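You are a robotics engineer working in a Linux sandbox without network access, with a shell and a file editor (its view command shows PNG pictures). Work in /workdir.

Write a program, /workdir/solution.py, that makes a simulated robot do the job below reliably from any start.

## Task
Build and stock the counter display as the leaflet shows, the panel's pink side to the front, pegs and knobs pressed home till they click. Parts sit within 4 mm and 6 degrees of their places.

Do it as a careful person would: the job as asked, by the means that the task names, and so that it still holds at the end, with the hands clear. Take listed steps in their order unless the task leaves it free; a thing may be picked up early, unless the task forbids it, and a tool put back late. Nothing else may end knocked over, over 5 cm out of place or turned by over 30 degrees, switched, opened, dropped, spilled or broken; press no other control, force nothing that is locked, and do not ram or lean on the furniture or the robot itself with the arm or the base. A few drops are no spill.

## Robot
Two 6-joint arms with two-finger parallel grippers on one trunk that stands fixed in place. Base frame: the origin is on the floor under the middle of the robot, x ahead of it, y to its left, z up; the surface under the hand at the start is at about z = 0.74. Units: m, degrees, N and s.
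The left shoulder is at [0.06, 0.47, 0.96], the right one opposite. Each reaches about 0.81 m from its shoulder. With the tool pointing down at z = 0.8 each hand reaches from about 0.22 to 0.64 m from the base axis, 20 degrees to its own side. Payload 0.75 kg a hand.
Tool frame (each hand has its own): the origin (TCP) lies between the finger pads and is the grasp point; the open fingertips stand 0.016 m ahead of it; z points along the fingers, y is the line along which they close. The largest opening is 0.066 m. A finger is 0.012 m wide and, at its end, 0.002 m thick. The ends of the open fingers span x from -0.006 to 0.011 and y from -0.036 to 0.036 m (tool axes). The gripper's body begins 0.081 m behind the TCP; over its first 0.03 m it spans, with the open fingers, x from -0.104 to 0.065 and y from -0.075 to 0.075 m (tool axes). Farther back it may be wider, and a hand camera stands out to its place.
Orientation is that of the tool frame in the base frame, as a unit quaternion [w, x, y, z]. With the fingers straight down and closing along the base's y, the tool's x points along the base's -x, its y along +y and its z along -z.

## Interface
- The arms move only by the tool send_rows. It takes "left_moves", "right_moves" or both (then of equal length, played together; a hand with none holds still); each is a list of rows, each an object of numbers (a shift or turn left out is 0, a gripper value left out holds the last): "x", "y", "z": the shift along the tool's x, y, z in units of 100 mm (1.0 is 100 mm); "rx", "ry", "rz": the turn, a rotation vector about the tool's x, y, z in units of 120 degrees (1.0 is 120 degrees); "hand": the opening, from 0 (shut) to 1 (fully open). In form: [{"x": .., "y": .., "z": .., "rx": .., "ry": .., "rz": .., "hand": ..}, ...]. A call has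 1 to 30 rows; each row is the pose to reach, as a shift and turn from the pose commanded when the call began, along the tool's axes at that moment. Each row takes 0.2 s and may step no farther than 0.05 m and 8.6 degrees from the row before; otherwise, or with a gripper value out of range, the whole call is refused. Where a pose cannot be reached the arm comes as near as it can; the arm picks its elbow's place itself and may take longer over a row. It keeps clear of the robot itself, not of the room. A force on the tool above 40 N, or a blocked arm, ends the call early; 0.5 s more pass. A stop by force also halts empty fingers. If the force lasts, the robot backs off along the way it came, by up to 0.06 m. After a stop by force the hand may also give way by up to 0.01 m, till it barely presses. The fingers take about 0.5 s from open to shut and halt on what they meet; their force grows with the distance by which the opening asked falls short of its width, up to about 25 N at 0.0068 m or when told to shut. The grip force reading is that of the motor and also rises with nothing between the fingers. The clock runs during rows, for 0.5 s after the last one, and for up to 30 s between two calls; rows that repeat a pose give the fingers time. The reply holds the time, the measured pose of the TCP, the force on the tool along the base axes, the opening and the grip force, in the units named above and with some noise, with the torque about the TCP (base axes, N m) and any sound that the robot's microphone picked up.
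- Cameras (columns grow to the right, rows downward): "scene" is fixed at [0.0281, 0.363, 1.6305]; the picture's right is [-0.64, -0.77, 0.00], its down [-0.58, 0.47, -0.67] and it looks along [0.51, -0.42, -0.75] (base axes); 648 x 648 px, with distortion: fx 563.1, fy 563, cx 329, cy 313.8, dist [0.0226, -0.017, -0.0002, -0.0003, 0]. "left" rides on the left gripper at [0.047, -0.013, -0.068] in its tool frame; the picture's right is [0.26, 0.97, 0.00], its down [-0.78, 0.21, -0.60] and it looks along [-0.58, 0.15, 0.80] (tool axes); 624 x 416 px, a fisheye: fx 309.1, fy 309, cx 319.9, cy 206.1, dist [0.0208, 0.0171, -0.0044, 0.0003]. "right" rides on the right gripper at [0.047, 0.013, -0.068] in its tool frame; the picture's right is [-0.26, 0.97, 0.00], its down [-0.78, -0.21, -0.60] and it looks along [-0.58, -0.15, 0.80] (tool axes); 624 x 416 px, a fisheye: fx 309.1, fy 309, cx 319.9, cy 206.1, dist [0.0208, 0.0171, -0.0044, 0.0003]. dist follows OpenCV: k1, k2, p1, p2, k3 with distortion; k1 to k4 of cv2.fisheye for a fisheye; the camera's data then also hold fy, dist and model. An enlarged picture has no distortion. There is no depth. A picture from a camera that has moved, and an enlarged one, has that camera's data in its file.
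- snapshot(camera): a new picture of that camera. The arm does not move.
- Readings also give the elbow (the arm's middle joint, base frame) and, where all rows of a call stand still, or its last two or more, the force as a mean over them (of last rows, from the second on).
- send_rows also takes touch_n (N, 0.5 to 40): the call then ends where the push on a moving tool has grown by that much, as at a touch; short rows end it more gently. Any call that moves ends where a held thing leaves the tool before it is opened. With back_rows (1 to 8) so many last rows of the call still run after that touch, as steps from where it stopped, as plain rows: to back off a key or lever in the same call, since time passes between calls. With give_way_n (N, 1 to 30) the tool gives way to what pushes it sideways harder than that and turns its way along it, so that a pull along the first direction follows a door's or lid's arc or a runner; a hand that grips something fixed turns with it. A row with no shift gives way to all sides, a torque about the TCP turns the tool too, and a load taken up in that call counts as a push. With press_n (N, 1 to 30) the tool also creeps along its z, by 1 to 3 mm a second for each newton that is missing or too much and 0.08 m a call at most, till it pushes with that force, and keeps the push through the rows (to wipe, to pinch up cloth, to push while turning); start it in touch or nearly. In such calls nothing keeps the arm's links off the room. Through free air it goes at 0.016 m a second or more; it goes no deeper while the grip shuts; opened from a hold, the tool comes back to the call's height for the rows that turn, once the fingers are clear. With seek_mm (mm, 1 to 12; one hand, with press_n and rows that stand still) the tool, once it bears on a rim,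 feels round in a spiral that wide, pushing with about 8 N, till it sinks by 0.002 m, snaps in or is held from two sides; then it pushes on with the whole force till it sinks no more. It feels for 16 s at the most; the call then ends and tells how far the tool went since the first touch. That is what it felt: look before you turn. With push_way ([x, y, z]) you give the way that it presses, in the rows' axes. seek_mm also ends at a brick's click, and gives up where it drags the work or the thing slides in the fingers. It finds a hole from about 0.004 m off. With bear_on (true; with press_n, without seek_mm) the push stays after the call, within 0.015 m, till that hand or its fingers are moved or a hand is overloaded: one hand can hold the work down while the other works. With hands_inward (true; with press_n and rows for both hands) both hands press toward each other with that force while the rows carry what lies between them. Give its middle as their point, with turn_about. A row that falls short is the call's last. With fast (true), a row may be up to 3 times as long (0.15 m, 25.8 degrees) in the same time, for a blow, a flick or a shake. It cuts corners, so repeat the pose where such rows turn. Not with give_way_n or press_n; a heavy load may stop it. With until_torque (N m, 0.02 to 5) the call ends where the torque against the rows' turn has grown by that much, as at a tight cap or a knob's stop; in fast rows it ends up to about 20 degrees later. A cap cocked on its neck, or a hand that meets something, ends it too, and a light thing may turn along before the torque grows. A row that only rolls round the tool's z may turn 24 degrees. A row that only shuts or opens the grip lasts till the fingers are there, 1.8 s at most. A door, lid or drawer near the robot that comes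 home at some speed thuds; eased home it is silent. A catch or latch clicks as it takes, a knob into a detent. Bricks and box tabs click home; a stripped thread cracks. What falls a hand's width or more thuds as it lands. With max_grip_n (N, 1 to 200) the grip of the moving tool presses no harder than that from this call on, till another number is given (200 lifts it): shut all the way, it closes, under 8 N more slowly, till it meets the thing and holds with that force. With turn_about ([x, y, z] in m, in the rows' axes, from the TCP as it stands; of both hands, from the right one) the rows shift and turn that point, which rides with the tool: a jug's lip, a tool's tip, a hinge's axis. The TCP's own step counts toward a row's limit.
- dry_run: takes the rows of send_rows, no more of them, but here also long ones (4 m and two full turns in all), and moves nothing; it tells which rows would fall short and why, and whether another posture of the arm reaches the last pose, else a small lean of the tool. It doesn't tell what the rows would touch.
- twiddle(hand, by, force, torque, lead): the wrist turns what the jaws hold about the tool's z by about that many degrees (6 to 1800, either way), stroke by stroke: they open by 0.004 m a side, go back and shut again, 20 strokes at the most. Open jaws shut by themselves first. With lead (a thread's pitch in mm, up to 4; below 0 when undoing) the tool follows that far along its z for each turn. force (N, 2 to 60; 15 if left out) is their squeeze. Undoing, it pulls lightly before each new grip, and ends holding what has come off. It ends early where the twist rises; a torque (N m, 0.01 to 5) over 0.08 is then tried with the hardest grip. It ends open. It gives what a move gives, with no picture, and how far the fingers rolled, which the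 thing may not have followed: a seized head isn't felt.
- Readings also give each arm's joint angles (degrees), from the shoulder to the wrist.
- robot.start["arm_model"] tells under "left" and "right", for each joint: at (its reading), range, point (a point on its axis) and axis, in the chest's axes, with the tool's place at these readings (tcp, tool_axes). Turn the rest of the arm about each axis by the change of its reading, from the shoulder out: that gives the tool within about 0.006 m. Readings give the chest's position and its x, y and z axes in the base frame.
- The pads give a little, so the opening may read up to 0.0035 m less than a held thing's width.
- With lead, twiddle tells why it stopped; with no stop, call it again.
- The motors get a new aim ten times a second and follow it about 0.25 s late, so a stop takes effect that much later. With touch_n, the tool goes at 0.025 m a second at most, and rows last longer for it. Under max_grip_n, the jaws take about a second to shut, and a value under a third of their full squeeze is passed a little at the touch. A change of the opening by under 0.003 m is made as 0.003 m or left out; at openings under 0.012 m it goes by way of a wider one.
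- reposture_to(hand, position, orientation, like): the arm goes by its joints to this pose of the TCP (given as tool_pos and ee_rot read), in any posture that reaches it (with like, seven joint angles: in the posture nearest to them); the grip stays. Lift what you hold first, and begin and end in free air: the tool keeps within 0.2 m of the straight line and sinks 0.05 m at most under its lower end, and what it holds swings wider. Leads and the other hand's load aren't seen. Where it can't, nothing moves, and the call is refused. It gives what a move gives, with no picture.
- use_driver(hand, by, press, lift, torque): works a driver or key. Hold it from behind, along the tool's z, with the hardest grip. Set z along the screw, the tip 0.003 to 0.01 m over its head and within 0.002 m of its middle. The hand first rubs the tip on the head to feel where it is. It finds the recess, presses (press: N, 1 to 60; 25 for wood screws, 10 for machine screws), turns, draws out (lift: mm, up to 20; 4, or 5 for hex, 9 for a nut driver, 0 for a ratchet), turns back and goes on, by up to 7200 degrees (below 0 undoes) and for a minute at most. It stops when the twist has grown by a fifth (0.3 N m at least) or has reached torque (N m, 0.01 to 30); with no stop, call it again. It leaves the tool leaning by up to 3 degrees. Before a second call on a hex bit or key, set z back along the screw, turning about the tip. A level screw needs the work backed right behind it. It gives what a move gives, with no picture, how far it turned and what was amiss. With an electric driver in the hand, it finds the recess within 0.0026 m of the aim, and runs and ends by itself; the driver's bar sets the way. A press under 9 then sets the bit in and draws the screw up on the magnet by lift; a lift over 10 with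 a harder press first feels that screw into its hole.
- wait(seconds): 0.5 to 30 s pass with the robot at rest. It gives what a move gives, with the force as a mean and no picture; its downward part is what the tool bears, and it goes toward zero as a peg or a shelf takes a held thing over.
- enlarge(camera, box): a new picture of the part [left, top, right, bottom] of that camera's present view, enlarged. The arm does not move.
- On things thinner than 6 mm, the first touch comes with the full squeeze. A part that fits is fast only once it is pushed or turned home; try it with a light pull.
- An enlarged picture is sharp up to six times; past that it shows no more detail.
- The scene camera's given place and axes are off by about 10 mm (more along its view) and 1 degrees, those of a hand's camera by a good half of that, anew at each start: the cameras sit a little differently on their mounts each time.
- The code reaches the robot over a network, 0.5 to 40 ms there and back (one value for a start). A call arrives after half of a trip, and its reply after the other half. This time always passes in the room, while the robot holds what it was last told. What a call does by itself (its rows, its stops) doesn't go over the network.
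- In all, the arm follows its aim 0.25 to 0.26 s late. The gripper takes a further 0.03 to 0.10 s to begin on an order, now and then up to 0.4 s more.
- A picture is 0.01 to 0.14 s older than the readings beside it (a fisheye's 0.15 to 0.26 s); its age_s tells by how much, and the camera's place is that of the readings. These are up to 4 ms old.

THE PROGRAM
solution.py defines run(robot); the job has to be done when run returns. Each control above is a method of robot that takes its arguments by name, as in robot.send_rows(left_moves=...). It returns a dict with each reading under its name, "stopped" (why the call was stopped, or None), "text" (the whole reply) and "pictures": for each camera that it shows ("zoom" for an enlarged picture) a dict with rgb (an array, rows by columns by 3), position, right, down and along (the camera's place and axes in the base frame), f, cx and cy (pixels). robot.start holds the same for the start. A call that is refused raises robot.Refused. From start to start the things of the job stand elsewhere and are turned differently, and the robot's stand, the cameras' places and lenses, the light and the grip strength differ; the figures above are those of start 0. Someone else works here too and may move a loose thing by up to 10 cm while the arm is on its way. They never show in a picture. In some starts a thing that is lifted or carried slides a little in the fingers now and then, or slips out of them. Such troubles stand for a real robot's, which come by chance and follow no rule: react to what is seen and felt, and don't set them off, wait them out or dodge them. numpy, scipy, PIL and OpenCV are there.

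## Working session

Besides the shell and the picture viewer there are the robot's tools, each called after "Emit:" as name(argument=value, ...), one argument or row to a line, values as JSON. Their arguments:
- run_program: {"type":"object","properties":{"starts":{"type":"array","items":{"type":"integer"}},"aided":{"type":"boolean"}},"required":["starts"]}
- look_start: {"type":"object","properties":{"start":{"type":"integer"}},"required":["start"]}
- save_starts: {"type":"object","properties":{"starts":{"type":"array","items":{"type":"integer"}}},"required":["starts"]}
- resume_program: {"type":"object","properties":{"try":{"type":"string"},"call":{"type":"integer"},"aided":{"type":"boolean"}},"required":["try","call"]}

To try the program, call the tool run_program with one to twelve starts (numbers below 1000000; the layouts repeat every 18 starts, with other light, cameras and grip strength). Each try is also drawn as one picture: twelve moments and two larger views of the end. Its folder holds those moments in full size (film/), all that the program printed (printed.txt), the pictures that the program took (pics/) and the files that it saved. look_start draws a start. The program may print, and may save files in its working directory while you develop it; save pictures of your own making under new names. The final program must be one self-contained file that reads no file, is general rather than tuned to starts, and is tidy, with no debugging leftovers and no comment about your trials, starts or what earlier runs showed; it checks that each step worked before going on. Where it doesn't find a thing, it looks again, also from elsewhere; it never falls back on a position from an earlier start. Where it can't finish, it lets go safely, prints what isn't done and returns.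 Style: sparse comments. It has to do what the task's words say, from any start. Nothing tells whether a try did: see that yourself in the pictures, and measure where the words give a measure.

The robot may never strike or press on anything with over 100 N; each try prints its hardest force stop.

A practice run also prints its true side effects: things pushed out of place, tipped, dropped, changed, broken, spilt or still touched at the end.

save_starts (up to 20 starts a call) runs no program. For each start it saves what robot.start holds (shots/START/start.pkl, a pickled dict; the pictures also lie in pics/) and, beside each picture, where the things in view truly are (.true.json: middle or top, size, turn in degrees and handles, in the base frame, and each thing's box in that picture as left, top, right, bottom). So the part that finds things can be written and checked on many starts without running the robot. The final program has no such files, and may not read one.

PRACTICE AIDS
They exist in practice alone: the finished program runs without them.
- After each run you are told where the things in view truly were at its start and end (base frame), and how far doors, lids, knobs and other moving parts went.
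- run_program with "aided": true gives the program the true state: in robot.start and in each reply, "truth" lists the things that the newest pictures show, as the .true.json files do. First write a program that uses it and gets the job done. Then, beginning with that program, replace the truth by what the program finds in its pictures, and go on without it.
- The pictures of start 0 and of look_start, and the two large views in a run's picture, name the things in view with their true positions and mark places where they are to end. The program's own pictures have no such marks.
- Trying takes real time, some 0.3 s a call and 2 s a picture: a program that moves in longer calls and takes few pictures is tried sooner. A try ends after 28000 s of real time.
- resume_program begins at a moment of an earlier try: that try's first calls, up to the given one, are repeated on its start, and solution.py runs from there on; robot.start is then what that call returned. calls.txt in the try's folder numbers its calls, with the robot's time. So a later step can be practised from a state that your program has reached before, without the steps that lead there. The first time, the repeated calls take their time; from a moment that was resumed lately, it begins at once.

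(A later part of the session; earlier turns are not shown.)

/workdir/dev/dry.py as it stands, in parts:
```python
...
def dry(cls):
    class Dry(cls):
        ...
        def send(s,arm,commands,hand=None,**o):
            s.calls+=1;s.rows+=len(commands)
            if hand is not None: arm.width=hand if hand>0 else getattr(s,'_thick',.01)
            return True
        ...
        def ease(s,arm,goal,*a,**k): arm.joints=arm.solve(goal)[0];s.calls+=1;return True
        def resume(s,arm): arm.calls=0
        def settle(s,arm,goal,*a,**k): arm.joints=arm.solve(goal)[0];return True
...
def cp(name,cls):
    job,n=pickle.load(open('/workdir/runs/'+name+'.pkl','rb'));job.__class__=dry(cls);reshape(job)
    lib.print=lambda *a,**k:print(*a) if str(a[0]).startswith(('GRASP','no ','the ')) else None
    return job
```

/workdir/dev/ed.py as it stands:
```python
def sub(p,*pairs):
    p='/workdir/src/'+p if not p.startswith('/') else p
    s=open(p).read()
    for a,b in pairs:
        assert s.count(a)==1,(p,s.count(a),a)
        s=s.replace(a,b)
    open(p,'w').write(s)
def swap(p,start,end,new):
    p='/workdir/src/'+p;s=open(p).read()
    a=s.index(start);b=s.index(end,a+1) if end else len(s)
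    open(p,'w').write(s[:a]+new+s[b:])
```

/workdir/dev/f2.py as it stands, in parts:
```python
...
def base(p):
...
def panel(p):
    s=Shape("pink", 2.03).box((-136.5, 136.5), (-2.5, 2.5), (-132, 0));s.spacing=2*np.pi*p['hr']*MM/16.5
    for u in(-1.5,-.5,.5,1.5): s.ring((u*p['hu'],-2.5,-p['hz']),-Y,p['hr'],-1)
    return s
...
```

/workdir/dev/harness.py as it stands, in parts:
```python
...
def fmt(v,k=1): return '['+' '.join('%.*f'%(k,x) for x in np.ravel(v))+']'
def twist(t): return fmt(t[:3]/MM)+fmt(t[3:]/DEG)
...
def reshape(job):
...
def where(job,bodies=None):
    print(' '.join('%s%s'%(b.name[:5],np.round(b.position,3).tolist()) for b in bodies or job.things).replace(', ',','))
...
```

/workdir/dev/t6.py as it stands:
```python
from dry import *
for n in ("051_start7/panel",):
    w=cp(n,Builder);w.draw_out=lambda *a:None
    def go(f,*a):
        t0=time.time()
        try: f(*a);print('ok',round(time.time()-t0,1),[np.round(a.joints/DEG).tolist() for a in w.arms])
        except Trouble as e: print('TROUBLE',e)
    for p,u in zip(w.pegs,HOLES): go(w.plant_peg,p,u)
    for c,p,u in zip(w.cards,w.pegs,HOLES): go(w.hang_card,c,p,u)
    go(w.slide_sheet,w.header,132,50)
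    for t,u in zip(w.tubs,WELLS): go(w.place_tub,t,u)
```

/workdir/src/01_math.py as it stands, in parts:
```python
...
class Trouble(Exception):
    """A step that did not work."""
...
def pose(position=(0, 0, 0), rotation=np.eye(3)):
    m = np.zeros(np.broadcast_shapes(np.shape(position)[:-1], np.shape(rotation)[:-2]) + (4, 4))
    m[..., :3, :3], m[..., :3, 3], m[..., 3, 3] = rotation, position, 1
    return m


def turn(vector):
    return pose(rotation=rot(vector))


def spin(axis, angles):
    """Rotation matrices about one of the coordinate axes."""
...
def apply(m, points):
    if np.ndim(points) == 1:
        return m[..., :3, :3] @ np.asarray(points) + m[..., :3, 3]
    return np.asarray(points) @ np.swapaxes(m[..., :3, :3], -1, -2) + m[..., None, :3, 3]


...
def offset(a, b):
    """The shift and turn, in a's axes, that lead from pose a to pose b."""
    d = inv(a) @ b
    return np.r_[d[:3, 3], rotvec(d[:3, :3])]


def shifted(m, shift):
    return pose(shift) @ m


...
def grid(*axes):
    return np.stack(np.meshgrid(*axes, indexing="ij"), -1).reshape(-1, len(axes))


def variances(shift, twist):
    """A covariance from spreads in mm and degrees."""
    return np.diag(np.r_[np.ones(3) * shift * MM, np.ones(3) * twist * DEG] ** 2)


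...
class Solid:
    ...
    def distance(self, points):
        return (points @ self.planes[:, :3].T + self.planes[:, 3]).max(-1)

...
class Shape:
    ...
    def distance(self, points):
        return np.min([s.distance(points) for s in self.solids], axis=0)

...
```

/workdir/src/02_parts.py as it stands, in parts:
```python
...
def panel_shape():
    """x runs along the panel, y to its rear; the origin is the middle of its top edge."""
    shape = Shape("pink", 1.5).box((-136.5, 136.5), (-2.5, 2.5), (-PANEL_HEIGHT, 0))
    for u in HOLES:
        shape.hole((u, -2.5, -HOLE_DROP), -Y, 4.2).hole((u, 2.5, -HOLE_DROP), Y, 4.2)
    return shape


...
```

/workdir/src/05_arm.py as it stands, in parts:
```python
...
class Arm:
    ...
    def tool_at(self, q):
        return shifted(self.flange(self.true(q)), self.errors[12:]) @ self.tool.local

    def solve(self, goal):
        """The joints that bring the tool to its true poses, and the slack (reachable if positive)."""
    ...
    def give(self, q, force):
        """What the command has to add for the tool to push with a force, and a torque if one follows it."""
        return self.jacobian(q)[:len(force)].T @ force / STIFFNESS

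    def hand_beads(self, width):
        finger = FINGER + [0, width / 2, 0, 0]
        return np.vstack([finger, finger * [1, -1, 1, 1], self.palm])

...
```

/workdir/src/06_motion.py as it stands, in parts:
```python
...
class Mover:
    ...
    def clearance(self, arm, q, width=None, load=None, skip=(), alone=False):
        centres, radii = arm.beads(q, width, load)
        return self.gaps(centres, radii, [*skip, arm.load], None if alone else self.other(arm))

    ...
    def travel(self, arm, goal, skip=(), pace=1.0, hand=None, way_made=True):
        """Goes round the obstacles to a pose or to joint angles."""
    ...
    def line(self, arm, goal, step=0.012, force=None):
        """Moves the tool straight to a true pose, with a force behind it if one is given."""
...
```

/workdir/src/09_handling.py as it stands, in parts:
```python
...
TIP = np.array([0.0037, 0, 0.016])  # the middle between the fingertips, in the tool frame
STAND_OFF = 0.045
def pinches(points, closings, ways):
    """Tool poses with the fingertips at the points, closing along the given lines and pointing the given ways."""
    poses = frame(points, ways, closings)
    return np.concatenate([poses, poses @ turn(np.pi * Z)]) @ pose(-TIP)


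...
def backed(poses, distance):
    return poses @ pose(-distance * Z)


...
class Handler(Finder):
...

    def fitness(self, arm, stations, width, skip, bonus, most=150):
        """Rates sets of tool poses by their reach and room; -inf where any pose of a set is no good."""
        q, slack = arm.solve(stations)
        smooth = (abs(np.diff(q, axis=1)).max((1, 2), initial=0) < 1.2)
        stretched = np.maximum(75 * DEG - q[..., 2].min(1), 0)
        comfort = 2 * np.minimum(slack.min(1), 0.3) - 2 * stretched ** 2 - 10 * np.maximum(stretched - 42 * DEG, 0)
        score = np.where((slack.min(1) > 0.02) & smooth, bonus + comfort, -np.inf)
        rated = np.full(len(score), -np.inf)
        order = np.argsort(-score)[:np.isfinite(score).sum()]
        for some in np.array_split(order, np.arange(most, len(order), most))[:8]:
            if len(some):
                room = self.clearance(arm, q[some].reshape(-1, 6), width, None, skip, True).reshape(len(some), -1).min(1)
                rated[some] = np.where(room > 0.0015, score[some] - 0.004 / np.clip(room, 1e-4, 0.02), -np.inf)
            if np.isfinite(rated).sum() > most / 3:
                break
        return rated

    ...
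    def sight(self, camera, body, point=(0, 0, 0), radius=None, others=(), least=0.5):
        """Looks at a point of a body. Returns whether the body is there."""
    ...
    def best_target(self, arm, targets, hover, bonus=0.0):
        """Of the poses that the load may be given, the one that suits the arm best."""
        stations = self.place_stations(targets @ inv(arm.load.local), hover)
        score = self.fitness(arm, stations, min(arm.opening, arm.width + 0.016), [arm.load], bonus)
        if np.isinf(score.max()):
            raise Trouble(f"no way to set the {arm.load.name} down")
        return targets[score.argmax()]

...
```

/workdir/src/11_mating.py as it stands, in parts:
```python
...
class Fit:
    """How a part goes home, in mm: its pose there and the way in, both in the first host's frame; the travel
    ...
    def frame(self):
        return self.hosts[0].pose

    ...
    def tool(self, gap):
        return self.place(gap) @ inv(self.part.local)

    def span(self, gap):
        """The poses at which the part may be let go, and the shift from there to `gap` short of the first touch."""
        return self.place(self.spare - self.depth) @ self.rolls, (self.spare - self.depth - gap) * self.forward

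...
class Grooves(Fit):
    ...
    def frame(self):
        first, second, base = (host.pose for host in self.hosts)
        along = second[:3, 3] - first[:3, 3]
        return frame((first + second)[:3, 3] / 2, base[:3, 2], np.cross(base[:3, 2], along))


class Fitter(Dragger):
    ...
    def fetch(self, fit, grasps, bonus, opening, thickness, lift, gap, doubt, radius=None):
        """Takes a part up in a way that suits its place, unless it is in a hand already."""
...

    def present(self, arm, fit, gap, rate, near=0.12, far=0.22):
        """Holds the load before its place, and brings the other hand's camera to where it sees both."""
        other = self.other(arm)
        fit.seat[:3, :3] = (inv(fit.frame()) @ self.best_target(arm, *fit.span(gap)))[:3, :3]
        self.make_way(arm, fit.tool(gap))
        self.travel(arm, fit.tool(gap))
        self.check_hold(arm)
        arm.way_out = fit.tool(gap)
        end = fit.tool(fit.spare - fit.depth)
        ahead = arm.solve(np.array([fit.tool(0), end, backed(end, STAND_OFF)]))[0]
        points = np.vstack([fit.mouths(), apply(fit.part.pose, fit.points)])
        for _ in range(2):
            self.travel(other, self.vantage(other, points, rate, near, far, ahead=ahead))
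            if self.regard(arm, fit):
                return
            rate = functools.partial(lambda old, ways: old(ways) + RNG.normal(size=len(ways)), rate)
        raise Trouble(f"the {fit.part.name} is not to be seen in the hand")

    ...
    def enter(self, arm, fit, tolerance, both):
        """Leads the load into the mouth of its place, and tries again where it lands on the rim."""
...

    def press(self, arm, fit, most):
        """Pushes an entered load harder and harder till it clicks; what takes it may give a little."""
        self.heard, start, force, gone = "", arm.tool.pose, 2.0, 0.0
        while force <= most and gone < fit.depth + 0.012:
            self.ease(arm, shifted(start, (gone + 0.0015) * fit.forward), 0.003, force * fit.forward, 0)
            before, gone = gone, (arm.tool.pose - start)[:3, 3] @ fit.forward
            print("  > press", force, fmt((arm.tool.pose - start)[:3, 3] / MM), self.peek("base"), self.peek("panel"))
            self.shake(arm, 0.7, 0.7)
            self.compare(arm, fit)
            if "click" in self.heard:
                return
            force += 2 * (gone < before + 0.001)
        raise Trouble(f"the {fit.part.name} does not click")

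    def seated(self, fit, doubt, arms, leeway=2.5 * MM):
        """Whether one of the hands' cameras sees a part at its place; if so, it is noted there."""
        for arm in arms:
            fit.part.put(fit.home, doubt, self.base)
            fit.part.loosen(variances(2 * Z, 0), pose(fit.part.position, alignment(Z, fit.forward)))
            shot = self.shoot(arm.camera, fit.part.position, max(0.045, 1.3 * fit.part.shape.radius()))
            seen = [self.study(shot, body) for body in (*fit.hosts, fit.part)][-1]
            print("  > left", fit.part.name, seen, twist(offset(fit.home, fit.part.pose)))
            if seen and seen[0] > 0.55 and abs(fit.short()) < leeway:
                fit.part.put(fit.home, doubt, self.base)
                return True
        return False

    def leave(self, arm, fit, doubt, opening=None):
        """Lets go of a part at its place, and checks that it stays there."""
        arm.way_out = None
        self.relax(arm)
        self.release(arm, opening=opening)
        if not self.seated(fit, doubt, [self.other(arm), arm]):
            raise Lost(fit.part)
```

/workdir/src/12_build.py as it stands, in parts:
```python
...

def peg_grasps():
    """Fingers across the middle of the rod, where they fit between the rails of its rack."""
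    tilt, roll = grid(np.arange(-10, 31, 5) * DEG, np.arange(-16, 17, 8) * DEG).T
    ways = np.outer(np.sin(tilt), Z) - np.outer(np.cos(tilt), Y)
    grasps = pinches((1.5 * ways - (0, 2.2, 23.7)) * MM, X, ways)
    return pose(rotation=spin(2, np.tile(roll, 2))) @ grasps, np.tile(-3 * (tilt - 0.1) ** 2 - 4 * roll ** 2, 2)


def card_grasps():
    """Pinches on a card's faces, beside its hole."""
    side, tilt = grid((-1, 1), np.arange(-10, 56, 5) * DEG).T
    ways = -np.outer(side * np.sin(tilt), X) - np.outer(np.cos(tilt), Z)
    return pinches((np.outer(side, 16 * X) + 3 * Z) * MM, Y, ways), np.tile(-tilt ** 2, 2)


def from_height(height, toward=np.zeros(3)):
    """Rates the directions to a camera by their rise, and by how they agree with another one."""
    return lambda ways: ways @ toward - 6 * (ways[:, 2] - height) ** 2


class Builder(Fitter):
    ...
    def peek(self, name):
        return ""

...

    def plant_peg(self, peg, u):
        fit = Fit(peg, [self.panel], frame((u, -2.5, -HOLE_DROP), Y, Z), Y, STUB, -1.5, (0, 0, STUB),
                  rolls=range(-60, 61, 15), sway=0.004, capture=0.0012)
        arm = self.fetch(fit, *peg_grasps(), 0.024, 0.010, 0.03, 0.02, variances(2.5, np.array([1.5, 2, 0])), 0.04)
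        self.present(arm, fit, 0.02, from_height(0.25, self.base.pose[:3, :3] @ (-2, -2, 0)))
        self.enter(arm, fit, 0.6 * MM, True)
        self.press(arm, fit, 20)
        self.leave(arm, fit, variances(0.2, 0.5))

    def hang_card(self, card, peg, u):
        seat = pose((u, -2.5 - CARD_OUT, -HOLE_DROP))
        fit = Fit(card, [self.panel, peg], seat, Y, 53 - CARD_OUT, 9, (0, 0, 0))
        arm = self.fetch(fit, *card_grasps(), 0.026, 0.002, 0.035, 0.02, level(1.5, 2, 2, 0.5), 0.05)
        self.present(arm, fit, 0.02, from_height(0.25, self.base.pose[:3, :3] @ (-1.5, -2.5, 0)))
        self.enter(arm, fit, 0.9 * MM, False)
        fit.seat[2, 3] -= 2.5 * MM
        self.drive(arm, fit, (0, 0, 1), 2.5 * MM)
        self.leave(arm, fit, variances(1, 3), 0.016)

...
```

```bash
cd /workdir; cat > dev/t8.py <<'EOF'
from dry import *
w=cp('051_start7/panel',Builder);a=w.right;l=w.left
np.set_printoptions(linewidth=200,suppress=True)
du,dz,t,b,r=grid((-14,-24),(0,),np.arange(-70,71,10)*DEG,np.arange(15,51,7)*DEG,np.arange(0,360,15)*DEG).T
ws=np.cos(b)[:,None]*(np.outer(np.sin(t),X)-np.outer(np.cos(t),Z))-np.outer(np.sin(b),Y)
for tilt,flip in ((10,0),(10,1)):
  ways=np.array([[0,-np.cos(tilt*DEG),np.sin(tilt*DEG)]]);g=pinches((1.5*ways-(0,2.2,23.7))*MM,X,ways)[flip]
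  for u in HOLES:
    row=[]
    loc=frame((np.outer(u+du,X)+np.outer(dz-18,Z)+2.5*Y)*MM,ws,Y)@pose(rotation=spin(2,r))@pose(-TIP)
    hb=l.hand_beads(0);c=apply(loc,hb[:,:3]);pen=(hb[:,3]-w.panel.shape.distance(c))
    tipish=hb[:,2]>.010
    deep=pen[:,tipish].max(1);good=pen[:,~tipish].max(1)<deep+.0005
    loc=pose(deep[:,None]*Y)@loc
    for roll in range(-30,61,15):
        home=w.panel.pose@frame(np.array((u,-2.5,-18))*MM,Y,Z)@turn(roll*DEG*Z)
        q,s=a.solve(home@g)
        room=w.clearance(a,q,.024,None,[],True)
        if s<.05 or room<.002: row.append('           -           ');continue
        a.joints,a.width=q,.01
        gs=w.panel.pose@loc
        ql,sl=l.solve(gs);ok=good&(sl>.1)&(ql[:,2]>40*DEG)
        idx=np.flatnonzero(ok)
        if not len(idx): row.append('   none  ');continue
        r1=w.clearance(l,ql[idx],0,None,[w.panel],True)
        r2=w.clearance(l,ql[idx],0,None,w.things)
        sc=np.where(r1>.004,np.minimum(r2,.025)/MM-.3*abs(du[idx])+.1*ql[idx,2]/DEG,-99);j=sc.argmax();k=idx[j]
        row.append('%3d:%3d u%3d t%3d b%2d r%3d e%3d'%(q[2]/DEG,r2[j]/MM,du[k],t[k]/DEG,b[k]/DEG,r[k]/DEG,ql[k,2]/DEG))
    print(tilt,flip,'%4d'%u,'|'.join(row))
EOF
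time ./py t8.py
```

```text
10 0  -96            -           |           -           |           -           | 37:-45 u-14 t  0 b14 r 59 e 53| 63:-24 u-14 t  0 b14 r 59 e 53| 78:-11 u-14 t  0 b14 r 59 e 53| 88: -2 u-14 t  0 b14 r 59 e 53
10 0  -32            -           |           -           | 42: 20 u-24 t 59 b36 r119 e 64| 65: 22 u-24 t 50 b29 r119 e 69| 81: 22 u-24 t 50 b29 r119 e 69| 93: 23 u-24 t 50 b29 r119 e 69|           -           
10 0   32            -           | 48: 18 u-24 t 70 b36 r315 e 46| 67: 20 u-24 t 70 b29 r330 e 60| 83: 22 u-24 t 70 b29 r330 e 60| 95: 23 u-24 t 70 b29 r330 e 60|           -           |           -           
10 0   96  56:-27 u-24 t 59 b22 r270 e 46| 71: -2 u-24 t 59 b22 r270 e 46|           -           |           -           |           -           |           -           |           -           
10 1  -96            -           |           -           |           -           | 40:-42 u-14 t  0 b14 r 59 e 53| 64:-22 u-14 t  0 b14 r 59 e 53| 79: -9 u-14 t  0 b14 r 59 e 53| 89: -2 u-14 t  0 b14 r 59 e 53
10 1  -32            -           |           -           | 45: 21 u-24 t 50 b29 r119 e 69| 67: 22 u-24 t 50 b29 r119 e 69| 83: 22 u-24 t 50 b29 r119 e 69|           -           |102: 23 u-24 t 50 b29 r119 e 69
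10 1   32            -           | 51: 20 u-24 t 70 b29 r330 e 60| 69: 21 u-24 t 70 b29 r330 e 60| 84: 22 u-24 t 70 b29 r330 e 60| 97: 23 u-24 t 70 b29 r330 e 60|           -           |           -           
10 1   96  59:  3 u-24 t 59 b22 r270 e 46| 73:  6 u-24 t 59 b22 r270 e 46|           -           |           -           |           -           |           -           |           -           
real	0m4.167s
user	0m5.118s
sys	0m0.466s
```

```bash
cd /workdir; cat > dev/t8.py <<'EOF'
from dry import *
w=cp('051_start7/panel',Builder);a=w.right;l=w.left
np.set_printoptions(linewidth=200,suppress=True)
N=30000
du=RNG.choice((-24,-14,0,14,24),N);dz=np.where(du==0,11,RNG.uniform(-10,10,N));t,b,r=(RNG.uniform((-30,10,0),(80,60,360),(N,3))*DEG).T
ws=np.cos(b)[:,None]*(np.outer(np.sin(t),X)-np.outer(np.cos(t),Z))-np.outer(np.sin(b),Y)
for u in HOLES:
  loc=frame((np.outer(u+du,X)+np.outer(dz-18,Z)+2.5*Y)*MM,ws,Y)@pose(rotation=spin(2,r))@pose(-TIP)
  gs=w.panel.pose@loc;ql,sl=l.solve(gs);idx=np.flatnonzero((sl>.1)&(ql[:,2]>45*DEG));loc=loc[idx]
  hb=l.hand_beads(0);c=apply(loc,hb[:,:3]);pen=(hb[:,3]-w.panel.shape.distance(c))
  tipish=hb[:,2]>.010
  deep=pen[:,tipish].max(1);good=pen[:,~tipish].max(1)<deep+.0003
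  loc=(pose(deep[:,None]*Y)@loc)[good];idx=idx[good];ql=l.solve(w.panel.pose@loc)[0]
  r1=w.clearance(l,ql,0,None,[w.panel],True);ql=ql[r1>.006];idx=idx[r1>.006];r1=r1[r1>.006];print(u,len(idx))
  for tilt,flip in ((10,0),(25,0),(10,1),(25,1)):
    ways=np.array([[0,-np.cos(tilt*DEG),np.sin(tilt*DEG)]]);g=pinches((1.5*ways-(0,2.2,23.7))*MM,X,ways)[flip]
    row=[]
    for roll in range(-45,61,15):
        home=w.panel.pose@frame(np.array((u,-2.5,-18))*MM,Y,Z)@turn(roll*DEG*Z)
        q,s=a.solve(home@g)
        room=w.clearance(a,q,.024,None,[],True)
        if s<.05 or room<.002 or q[2]<55*DEG: continue
        a.joints,a.width=q,.01
        r2=w.clearance(l,ql,0,None,w.things)
        sc=np.minimum(r2,.02)/MM-.2*abs(du[idx])+.1*ql[:,2]/DEG+.5*np.minimum(r1/MM,15);j=sc.argmax();k=idx[j]
        row.append('R%3d e%3d:%3d/%2d u%3d t%3d b%2d r%3d e%2d'%(roll,q[2]/DEG,r2[j]/MM,r1[j]/MM,du[k],t[k]/DEG,b[k]/DEG,r[k]/DEG,ql[j,2]/DEG))
    print(tilt,flip,'%4d'%u,'|'.join(row))
EOF
time ./py t8.py
```

```text
-96.0 489
10 0  -96 R 30 e 63: 15/12 u 14 t 70 b46 r265 e51|R 45 e 78: 13/ 8 u  0 t 51 b44 r292 e52|R 60 e 88: 14/ 8 u  0 t 51 b44 r292 e52
25 0  -96 R 30 e 72: 16/ 8 u  0 t 50 b44 r291 e52|R 60 e 94: 19/12 u 24 t 66 b47 r223 e48
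10 1  -96 R 30 e 64: 15/14 u 14 t 59 b48 r284 e44|R 45 e 79: 14/ 8 u  0 t 51 b44 r292 e52|R 60 e 89: 15/ 8 u  0 t 50 b44 r291 e52
25 1  -96 R 15 e 55: 17/ 8 u  0 t 50 b44 r291 e52|R 30 e 73: 18/12 u 14 t 63 b46 r268 e50|R 60 e 95: 18/13 u 14 t 55 b46 r295 e46
-32.0 1017
10 0  -32 R 15 e 65: 18/16 u-14 t 68 b43 r108 e51|R 30 e 81: 18/16 u-14 t 68 b43 r108 e51|R 45 e 93: 19/16 u-14 t 68 b43 r108 e51
25 0  -32 R  0 e 59: 16/15 u  0 t 59 b34 r248 e57|R 15 e 76: 16/15 u  0 t 59 b34 r248 e57|R 30 e 90: 15/15 u  0 t 36 b20 r273 e61|R 60 e108: 20/16 u-14 t 68 b43 r108 e51
10 1  -32 R 15 e 67: 18/16 u-14 t 68 b43 r108 e51|R 30 e 83: 18/16 u-14 t 68 b43 r108 e51|R 60 e102: 19/16 u-14 t 68 b43 r108 e51
25 1  -32 R  0 e 60: 17/15 u  0 t 59 b34 r248 e57|R 15 e 77: 18/15 u  0 t 29 b22 r 16 e51|R 30 e 91: 18/15 u  0 t 29 b22 r 16 e51|R 60 e109: 17/15 u  0 t 29 b22 r 16 e51
32.0 831
10 0   32 R  0 e 67: 20/19 u-24 t 71 b22 r274 e70|R 15 e 83: 21/19 u-24 t 71 b22 r274 e70|R 30 e 95: 22/16 u-24 t 78 b22 r263 e71
25 0   32 R-15 e 64: 17/14 u  0 t 79 b27 r269 e57|R  0 e 79: 17/20 u  0 t 55 b23 r192 e57|R 15 e 93: 17/19 u  0 t 61 b23 r  5 e60|R 30 e104: 16/16 u  0 t 63 b22 r 16 e63
10 1   32 R  0 e 69: 21/19 u-24 t 71 b22 r274 e70|R 15 e 84: 20/16 u-24 t 78 b22 r263 e71|R 30 e 97: 22/16 u-24 t 78 b22 r263 e71
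25 1   32 R-15 e 66: 18/13 u  0 t 65 b21 r 19 e65|R  0 e 81: 18/16 u  0 t 63 b22 r 16 e63|R 15 e 94: 18/16 u  0 t 63 b22 r 16 e63|R 30 e105: 17/16 u  0 t 63 b22 r 16 e63
96.0 19
10 0   96 R-30 e 56:-20/32 u-24 t 45 b10 r199 e53|R-15 e 71: -9/13 u  0 t 58 b15 r207 e49
25 0   96 R-45 e 59: -7/ 9 u  0 t 59 b18 r203 e44|R-30 e 72:  1/ 9 u  0 t 59 b18 r203 e44|R-15 e 84: 12/ 8 u-24 t 61 b23 r274 e43|R  0 e 95: 19/32 u-24 t 45 b10 r199 e53|R 15 e106: 21/32 u-24 t 45 b10 r199 e53|R 30 e115: 18/39 u-14 t 49 b12 r 21 e50|R 45 e123: 19/39 u-14 t 49 b12 r 21 e50|R 60 e128: 16/24 u  0 t 53 b14 r201 e47
10 1   96 R-30 e 59:  6/ 8 u-24 t 61 b23 r274 e43|R-15 e 73:  9/ 8 u-24 t 61 b23 r274 e43
25 1   96 R-45 e 62: 16/ 8 u-24 t 61 b23 r274 e43|R-30 e 74: 19/ 8 u-24 t 61 b23 r274 e43|R-15 e 85: 18/ 9 u  0 t 59 b18 r203 e44|R  0 e 97: 17/14 u  0 t 59 b17 r 26 e46|R 15 e107: 17/14 u  0 t 59 b17 r 26 e46|R 45 e124: 17/24 u  0 t 53 b14 r201 e47|R 60 e130: 17/24 u  0 t 53 b14 r201 e47
real	0m6.049s
user	0m5.943s
sys	0m0.789s
```

```bash
cd /workdir; grep -h "GRASP peg" runs/05[578]*/log.txt 2>/dev/null | head -20; ls runs/058*; cat l lg; cat dev/log.py; cat dev/ed.py; ./l 058 | head -90
```

```text
GRASP peg right [0.0 -3.9 -22.3] z [0.00 -0.97 0.26] x [0.00 -0.26 -0.97] -0.31
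GRASP peg right [0.0 -3.7 -23.4] z [0.00 -0.98 0.17] x [0.00 -0.17 -0.98] -0.29
GRASP peg right [0.0 -3.6 -23.3] z [0.00 -0.97 0.26] x [0.00 -0.26 -0.97] -0.34
calls.txt
film
film.png
log.txt
moves.pkl
ov
pics
printed.txt
solution.py
#!/bin/bash
cd /workdir; ./lg $1 | grep -v "^  File\|^    [a-z~^]\|^  *[~^]\|see \|^#.*[0-9]$" | cut -c1-${2:-200}
#!/bin/bash
# lg run [from] [n]
cat /workdir/runs/$1*/log.txt | sed 's/send_rows //; s/_moves//; s/stops so far: [0-9]*, the hardest at [0-9]* N//; s/(the readings are from after the stop); the commanded pose is now the measured one//; s/np.float32//g' | grep -v "snapshot\|enlarge" | cut -c1-230
import time,pickle
class Logged:
    """dev wrapper: writes every reply's unusual lines to log.txt"""
    def __init__(s,robot,name='log.txt'):
        s.r=robot;s.start=robot.start;s.Refused=robot.Refused;s.f=open(name,'w');s.n=0;s.before=0;s.last=robot.start
    def note(s,*a): print(*a,file=s.f,flush=True)
    def __getattr__(s,k):
        fn=getattr(s.r,k)
        def call(**kw):
            try: r=fn(**kw)
            except s.Refused as e:
                s.note('   REFUSED',k,e);raise
            s.n+=1
            if 'left_tool_pos' in r: s.last=r
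            usual=('t:','left_','right_','chest ','left joints allow','right joints allow')
            odd=[l for l in r.get('text','').splitlines() if l.strip() and not l.startswith(usual)] if k not in('snapshot','enlarge') else []
            d={a:(len(b) if a.endswith('moves') else b) for a,b in kw.items() if a not in('position','orientation','like')}
            side=[x for x in('left','right') if x+'_moves' in kw or kw.get('hand')==x]
            rd=' '.join(f"{r[x+'_tool_pos']} F{r.get(x+'_mean force',r[x+'_wrist_force'])} w{r[x+'_grip_width']} g{r[x+'_grasp_force']}" for x in side if x+'_tool_pos' in r)
            s.note(f'#{s.n+s.before}',k,d,rd,*odd)
            return r
        return call
def sub(p,*pairs):
    p='/workdir/src/'+p if not p.startswith('/') else p
    s=open(p).read()
    for a,b in pairs:
        assert s.count(a)==1,(p,s.count(a),a)
        s=s.replace(a,b)
    open(p,'w').write(s)
def swap(p,start,end,new):
    p='/workdir/src/'+p;s=open(p).read()
    a=s.index(start);b=s.index(end,a+1) if end else len(s)
    open(p,'w').write(s[:a]+new+s[b:])
STEP peg0 t=350.4
GRASP peg right [0.0 -3.6 -23.3] z [0.00 -0.97 0.26] x [0.00 -0.26 -0.97] -0.34
  > at peg [0.5 -0.2 0.3][0.2 -0.1 0.2] [-0 25 119 0 22 -2]
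  > regarded peg aside [0.0 0.0 4.5] gaps [20.5] sd [0.61 0.85 0.48] tilt [-0.2 -0.2 0.1]
  > seen peg aside [-0.1 2.3 1.4] gaps [7.2] sd [0.25 0.21 0.20] tilt [-0.8 0.4 -0.1]
  > eased peg aside [-0.0 0.5 0.6] gaps [4.1] sd [0.31 0.28 0.27] tilt [-0.1 0.1 0.1]
  > eased peg aside [-0.0 0.3 0.4] gaps [2.7] sd [0.32 0.28 0.28] tilt [-0.1 0.0 0.1]
  > pecked peg aside [-0.0 0.5 0.4] gaps [-4.0] sd [0.37 0.34 0.34] tilt [-0.0 -0.1 0.0]
  > seen peg aside [-0.0 0.7 0.0] gaps [-0.4] sd [0.36 0.42 0.23] tilt [-1.2 0.9 -0.0]
  > press 2.0 [1.8 -0.2 -0.0] [[[0.358, -0.014, 0.757], -88.0, 0, [0.74, 0.774]]] [[[0.409, -0.01, 0.84], -88.0, 88, [0.774, 0.906]]]
  > seen peg aside [-0.0 0.3 0.1] gaps [-0.6] sd [0.37 0.48 0.23] tilt [-1.4 1.5 -0.1]
  > press 2.0 [3.1 0.2 0.0] [[[0.359, -0.014, 0.757], -88.0, 0, [0.74, 0.774]]] [[[0.41, -0.01, 0.841], -88.0, 87, [0.774, 0.907]]]
  > seen peg aside [-0.0 0.5 0.2] gaps [-1.0] sd [0.39 0.51 0.24] tilt [-1.8 1.7 -0.1]
  > press 2.0 [3.4 0.4 0.1] [[[0.359, -0.014, 0.757], -88.0, 0, [0.74, 0.774]]] [[[0.41, -0.01, 0.841], -88.0, 87, [0.774, 0.907]]]
  > seen peg aside [-0.0 0.6 0.3] gaps [-0.8] sd [0.40 0.53 0.24] tilt [-2.3 1.6 0.1]
  > press 4.0 [4.3 0.6 0.2] [[[0.359, -0.014, 0.758], -88.0, 0, [0.74, 0.775]]] [[[0.411, -0.01, 0.841], -88.0, 87, [0.774, 0.908]]]
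  > seen peg aside [-0.0 0.8 0.3] gaps [-0.8] sd [0.40 0.55 0.24] tilt [-2.8 1.7 0.2]
  > press 6.0 [7.2 0.4 0.3] [[[0.359, -0.014, 0.759], -88.0, 2, [0.74, 0.778]]] [[[0.413, -0.01, 0.841], -88.0, 86, [0.775, 0.908]]]
  > seen peg aside [0.1 0.6 0.9] gaps [-3.9] sd [2.12 0.56 0.35] tilt [-3.0 2.1 0.2]
  > press 6.0 [9.5 0.5 0.4] [[[0.359, -0.014, 0.76], -88.0, 2, [0.74, 0.78]]] [[[0.414, -0.01, 0.841], -88.0, 85, [0.775, 0.908]]]
  > seen peg aside [0.1 0.1 1.1] gaps [-6.4] sd [2.96 0.56 0.47] tilt [-3.3 1.8 0.3]
  > press 6.0 [12.3 0.7 0.4] [[[0.36, -0.014, 0.761], -88.0, 3, [0.74, 0.783]]] [[[0.416, -0.01, 0.842], -88.0, 84, [0.775, 0.908]]]
  > regarded peg aside [0.1 2.0 1.6] gaps [-0.5] sd [1.65 0.80 0.53] tilt [-4.2 3.1 0.0]
  > seen peg aside [0.1 2.0 1.6] gaps [-0.5] sd [1.65 0.80 0.53] tilt [-4.2 3.1 0.0]
  > press 6.0 [16.2 0.6 0.3] [[[0.36, -0.014, 0.763], -88.0, 5, [0.739, 0.786]]] [[[0.418, -0.01, 0.842], -88.0, 83, [0.776, 0.908]]]
  > seen peg aside [0.1 2.0 1.2] gaps [-4.3] sd [2.64 0.82 0.61] tilt [-4.1 3.3 -0.1]
  > press 6.0 [19.3 0.8 0.5] [[[0.361, -0.014, 0.764], -88.0, 6, [0.739, 0.789]]] [[[0.421, -0.01, 0.842], -88.0, 82, [0.776, 0.908]]]
the base is not where it was
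Traceback (most recent call last):
lib.Lost: the base is not where it was
```

```bash
cd /workdir; cat > /tmp/e.py <<'EOF'
from ed import *
sub('09_handling.py',
("def fitness(self, arm, stations, width, skip, bonus, most=150):","def fitness(self, arm, stations, width, skip, bonus, most=150, alone=True):"),
("width, None, skip, True).reshape(len(some), -1).min(1)","width, None, skip, alone).reshape(len(some), -1).min(1)"))
sub('11_mating.py',
("def present(self, arm, fit, gap, rate, near=0.12, far=0.22):","def present(self, arm, fit, gap, rate, near=0.12, far=0.22, bonus=0.0):"),
("self.best_target(arm, *fit.span(gap)))[:3, :3]","self.best_target(arm, *fit.span(gap), bonus))[:3, :3]"))
swap('11_mating.py','    def press(self','    def seated(','''    def lean(self, arm, anchor, force):
        """Pushes with a force from where the joints were anchored."""
        return self.send(arm, [arm.rest(anchor) + arm.give(anchor, force)])

    def press(self, arm, fit, most, backed_by=None):
        """Pushes an entered load harder and harder till it clicks, while another hand holds against it."""
        self.heard, start, gone = "", arm.tool.pose, 0.0
        anchor, push, hold = backed_by and backed_by.joints, 2.0, 2.0
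        for _ in range(30):
            self.ease(arm, shifted(start, (gone + 0.0015) * fit.forward), 0.003, push * fit.forward, 0)
            gone = (arm.tool.pose - start)[:3, 3] @ fit.forward
            given = backed_by and (backed_by.tool.pose - backed_by.tool_at(anchor))[:3, 3] @ fit.forward
            print("  > press", push, hold, fmt((arm.tool.pose - start)[:3, 3] / MM), backed_by and fmt((backed_by.tool.pose - backed_by.tool_at(anchor))[:3, 3] / MM), fmt(arm.force, 0), backed_by and fmt(backed_by.force, 0), self.peek("base"), self.peek("panel"))
            if "click" in self.heard or push > most or gone > fit.depth + 0.015:
                break
            if backed_by and given > -0.002:
                hold += 2.5
                self.lean(backed_by, anchor, -hold * fit.forward)
            if not backed_by or given < 0.002:
                push += 2.5
        rest = arm.joints
        for share in np.linspace(1, 0, int(push / 4) + 2)[1:]:
            self.lean(arm, rest, share * push * fit.forward)
            backed_by and self.lean(backed_by, anchor, -share * hold * fit.forward)
        return "click" in self.heard

''')
sub('12_build.py',
("np.tile(-3 * (tilt - 0.1) ** 2 - 4 * roll ** 2, 2)","np.tile(-3 * (tilt - lean) ** 2 - 4 * roll ** 2, 2)"),
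("def peg_grasps():","def peg_grasps(lean):"),
('''def card_grasps():''','''def brace_poses(u):
    """Shut fingertips against the panel's back near a hole, and a bonus for those nearest to it."""
    aside, lean, back, roll = grid((-36, -24, -14, 0, 14, 24), np.arange(30, 81, 10) * DEG,
                                   np.arange(12, 50, 6) * DEG, np.arange(0, 360, 22.5) * DEG).T
    ways = np.cos(back)[:, None] * (np.outer(np.sin(lean), X) - np.outer(np.cos(lean), Z)) - np.outer(np.sin(back), Y)
    tips = np.outer(u + aside, X) + 2.5 * Y - np.outer(np.where(aside, HOLE_DROP, 7), Z)
    poses = frame(tips * MM, ways, Y) @ pose(rotation=spin(2, roll)) @ pose(-TIP)
    fingers = np.vstack([FINGER, FINGER * [1, -1, 1, 1]])
    sunk = fingers[:, 3] - panel_shape().distance(apply(poses, fingers[:, :3]))
    at_tip = sunk[:, fingers[:, 2] > 0.01].max(1)
    fair = sunk.max(1) < at_tip + 0.0003
    return shifted(poses, np.outer(at_tip, Y))[fair], -0.012 * abs(aside[fair])


def card_grasps():'''))
swap('12_build.py','    def plant_peg(','    def hang_card(','''    def best_brace(self, arm, poses, bonus):
        """Of the poses behind the panel, the one that suits an arm best, and its score."""
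        tools = self.panel.pose @ poses
        hover = shifted(backed(tools, STAND_OFF), 0.008 * self.panel.pose[:3, 1])
        palms = self.panel.shape.distance(apply(poses, arm.palm[:, :3])) - arm.palm[:, 3]
        score = self.fitness(arm, np.stack([hover, tools], 1), 0, [self.panel, self.other(arm).load],
                             np.where(palms.min(1) > 0.012, bonus, -np.inf), 300, False)
        return poses[score.argmax()], score.max()

    def brace(self, arm, poses, bonus):
        """Sets the shut fingertips against the back of the panel."""
        grasp, score = self.best_brace(arm, poses, bonus)
        if np.isinf(score):
            raise Trouble("no way to hold against the peg")
        print("GRASP brace", fmt(apply(grasp, TIP) / MM), fmt(grasp[:3, 2], 2), round(score, 2))
        self.travel(arm, backed(self.panel.pose @ shifted(grasp, 0.008 * Y), STAND_OFF), hand=0)
        for distance in (STAND_OFF, 0.018):
            self.line(arm, backed(self.panel.pose @ shifted(grasp, 0.008 * Y), distance))
            self.sight(arm.camera, self.panel, others=self.posts)
        self.line(arm, self.panel.pose @ shifted(grasp, 0.006 * Y), 0.008)
        self.ease(arm, self.panel.pose @ shifted(grasp, 0.003 * Y))
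        self.ease(arm, self.panel.pose @ grasp, 0.002, -2 * self.panel.pose[:3, 1], 0)
        print("  > braced", twist(offset(self.panel.pose @ grasp @ pose(TIP), arm.tool.pose @ pose(TIP))), fmt(arm.joints / DEG, 0))

    def plant_peg(self, peg, u):
        fit = Fit(peg, [self.panel], frame((u, -2.5, -HOLE_DROP), Y, Z), Y, STUB, -1.5, (0, 0, STUB),
                  rolls=range(-60, 61, 15), sway=0.004, capture=0.0012)
        grasps = peg_grasps((25 if u == HOLES[-1] else 15) * DEG)
        arm = self.fetch(fit, *grasps, 0.024, 0.010, 0.03, 0.02, variances(2.5, np.array([1.5, 2, 0])), 0.04)
        other, braces, now, scores = self.other(arm), brace_poses(u), arm.joints, []
        for arm.joints in arm.solve(fit.span(0)[0] @ inv(peg.local))[0]:
            scores.append(self.best_brace(other, *braces)[1])
        arm.joints = now
        self.present(arm, fit, 0.02, from_height(0.25, self.base.pose[:3, :3] @ (-2, -2, 0)), bonus=np.array(scores))
        self.enter(arm, fit, 0.6 * MM, True)
        self.brace(other, *braces)
        clicked = self.press(arm, fit, 28, other)
        self.line(other, backed(shifted(other.tool.pose, 0.008 * fit.forward), STAND_OFF))
        if not clicked:
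            raise Trouble("the peg does not click")
        self.leave(arm, fit, variances(0.2, 0.5))

''')
sub('/workdir/dev/dry.py',("        def resume(","        def press(s,*a): return True\n        def resume("))
EOF
./py /tmp/e.py; time ./py t6.py
```

```text
GRASP peg right [0.0 -3.6 -23.3] z [0.00 -0.97 0.26] x [0.00 -0.26 -0.97] -0.26
GRASP brace [-82.0 5.5 -18.0] [0.76 -0.59 -0.28] -0.48
ok 7.7 [[20.0, 53.0, 63.0, 72.0, 97.0, -15.0], [-58.0, 32.0, 73.0, -5.0, 43.0, -58.0]]
GRASP peg right [0.0 -3.7 -23.4] z [0.00 -0.98 0.17] x [0.00 -0.17 -0.98] -0.23
GRASP brace [-32.0 5.9 -7.0] [0.66 -0.50 -0.56] 0.01
ok 6.2 [[28.0, 49.0, 53.0, 59.0, 89.0, 11.0], [-56.0, 32.0, 67.0, -1.0, 64.0, -56.0]]
GRASP peg right [0.0 -3.6 -23.3] z [0.00 -0.97 0.26] x [0.00 0.26 0.97] -0.15
GRASP brace [32.0 5.7 -7.0] [0.63 -0.21 -0.75] 0.16
ok 5.1 [[39.0, 41.0, 59.0, 45.0, 68.0, 94.0], [-55.0, 19.0, 89.0, 3.0, 52.0, 123.0]]
GRASP peg right [0.0 -3.6 -23.3] z [0.00 -0.97 0.26] x [0.00 0.26 0.97] -0.21
GRASP brace [96.0 5.7 -7.0] [0.75 -0.21 -0.63] -0.27
ok 3.7 [[42.0, 49.0, 50.0, 54.0, 63.0, -89.0], [-29.0, 10.0, 131.0, -106.0, 42.0, -126.0]]
GRASP red card right [16.0 0.0 3.0] z [-0.26 0.00 -0.97] x [0.97 0.00 -0.26] -5.52
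ok 1.8 [[29.0, 2.0, 144.0, 117.0, 49.0, -94.0], [-55.0, 55.0, 24.0, -10.0, 90.0, 35.0]]
GRASP yellow card right [16.0 0.0 3.0] z [-0.26 0.00 -0.97] x [0.97 0.00 -0.26] -1.56
ok 1.5 [[42.0, 5.0, 142.0, 135.0, 44.0, -94.0], [-51.0, 36.0, 59.0, -11.0, 75.0, 42.0]]
GRASP blue card right [16.0 0.0 3.0] z [-0.17 0.00 -0.98] x [-0.98 0.00 0.17] -1.83
ok 2.2 [[71.0, 7.0, 124.0, -93.0, 21.0, 82.0], [-47.0, 27.0, 73.0, -8.0, 74.0, -134.0]]
GRASP purple card right [-16.0 0.0 3.0] z [-0.09 0.00 -1.00] x [-1.00 0.00 0.09] -1.24
ok 1.9 [[81.0, 23.0, 104.0, -81.0, 44.0, 31.0], [-47.0, 26.0, 75.0, -4.0, 77.0, -134.0]]
GRASP header left [-11.0 2.9 -10.2] z [0.61 0.30 -0.73] x [-0.77 -0.00 -0.64] -6.08
ok 2.6 [[40.0, 22.0, 81.0, 39.0, 53.0, -61.0], [-79.0, 16.0, 85.0, 48.0, 73.0, -44.0]]
GRASP black tub right [0.0 -0.1 -18.0] z [0.30 -0.17 -0.94] x [0.81 -0.47 0.35] 0.39
ok 3.8 [[93.0, 8.0, 123.0, -51.0, 50.0, 118.0], [-71.0, 42.0, 70.0, 18.0, 57.0, 122.0]]
GRASP orange tub right [-0.0 0.1 -18.0] z [-0.25 -0.22 -0.94] x [-0.70 -0.63 0.34] 0.32
ok 4.6 [[53.0, 2.0, 123.0, 26.0, 30.0, -45.0], [-68.0, 32.0, 89.0, 21.0, 51.0, 113.0]]
GRASP green tub left [-0.0 -0.2 -18.0] z [-0.43 -0.26 -0.86] x [0.75 0.43 -0.50] -0.12
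ok 5.4 [[70.0, 40.0, 77.0, -23.0, 41.0, 52.0], [-19.0, 18.0, 138.0, -89.0, 59.0, 85.0]]
real	0m47.191s
user	1m6.463s
sys	0m0.734s
```

Emit:
resume_program(
  try="051_start7",
  call=221,
  aided=true,
)

```text
start 7: the program ran to its end; ended at 447 s after 93 calls; force stops 1, the hardest at 40 N; side effects: show peg is still touched; picture: runs/059_start7/film.png
truly, at the start (base frame, m): display base middle [0.593, -0.125, 0.757], turned -93.0 degrees; grooved post middle [0.555, 0.28, 0.854], turned -180.0 degrees; grooved post middle [0.555, 0.21, 0.854], turned -180.0 degrees; pink peg panel middle [0.746, 0.2, 0.81], turned -90.0 degrees; header sign middle [0.695, 0.2, 0.769], turned -90.0 degrees; red hair tie card middle [0.625, -0.442, 0.784], turned -90.0 degrees; yellow hair tie card middle [0.565, -0.358, 0.784], turned -90.0 degrees; blue hair tie card middle [0.625, -0.358, 0.784], turned -90.0 degrees; purple hair tie card middle [0.565, -0.442, 0.784], turned -90.0 degrees; black elastics tub middle [0.414, -0.186, 0.761], turned -135.0 degrees; orange elastics tub middle [0.426, -0.077, 0.761], turned 47.0 degrees; green elastics tub middle [0.57, 0.105, 0.761], turned 68.0 degrees; pink post knob middle [0.457, 0.251, 0.76], turned -91.0 degrees; pink post knob middle [0.457, 0.197, 0.76], turned -93.0 degrees; display peg middle [0.466, -0.331, 0.761], turned -90.0 degrees; display peg middle [0.466, -0.377, 0.761], turned -90.0 degrees
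truly, at the end (base frame, m): display base middle [0.371, -0.012, 0.757], turned -89.0 degrees; grooved post middle [0.414, 0.131, 0.859], turned -89.0 degrees; grooved post middle [0.42, -0.153, 0.859], turned 91.0 degrees; pink peg panel middle [0.417, -0.009, 0.84], turned -89.0 degrees; header sign middle [0.695, 0.2, 0.769], turned -90.0 degrees; red hair tie card middle [0.625, -0.442, 0.784], turned -90.0 degrees; yellow hair tie card middle [0.565, -0.358, 0.784], turned -90.0 degrees; blue hair tie card middle [0.625, -0.358, 0.784], turned -90.0 degrees; purple hair tie card middle [0.565, -0.442, 0.784], turned -90.0 degrees; black elastics tub middle [0.382, -0.342, 0.761], turned -165.0 degrees; orange elastics tub middle [0.26, -0.266, 0.761], turned 16.0 degrees; green elastics tub middle [0.377, 0.237, 0.761], turned 98.0 degrees; pink post knob middle [0.457, 0.251, 0.76], turned -91.0 degrees; pink post knob middle [0.457, 0.197, 0.76], turned -93.0 degrees; display peg middle [0.466, -0.331, 0.761], turned -90.0 degrees; display peg middle [0.466, -0.377, 0.761], turned -90.0 degrees
FAILED peg0 lib.Trouble: the peg does not click
```

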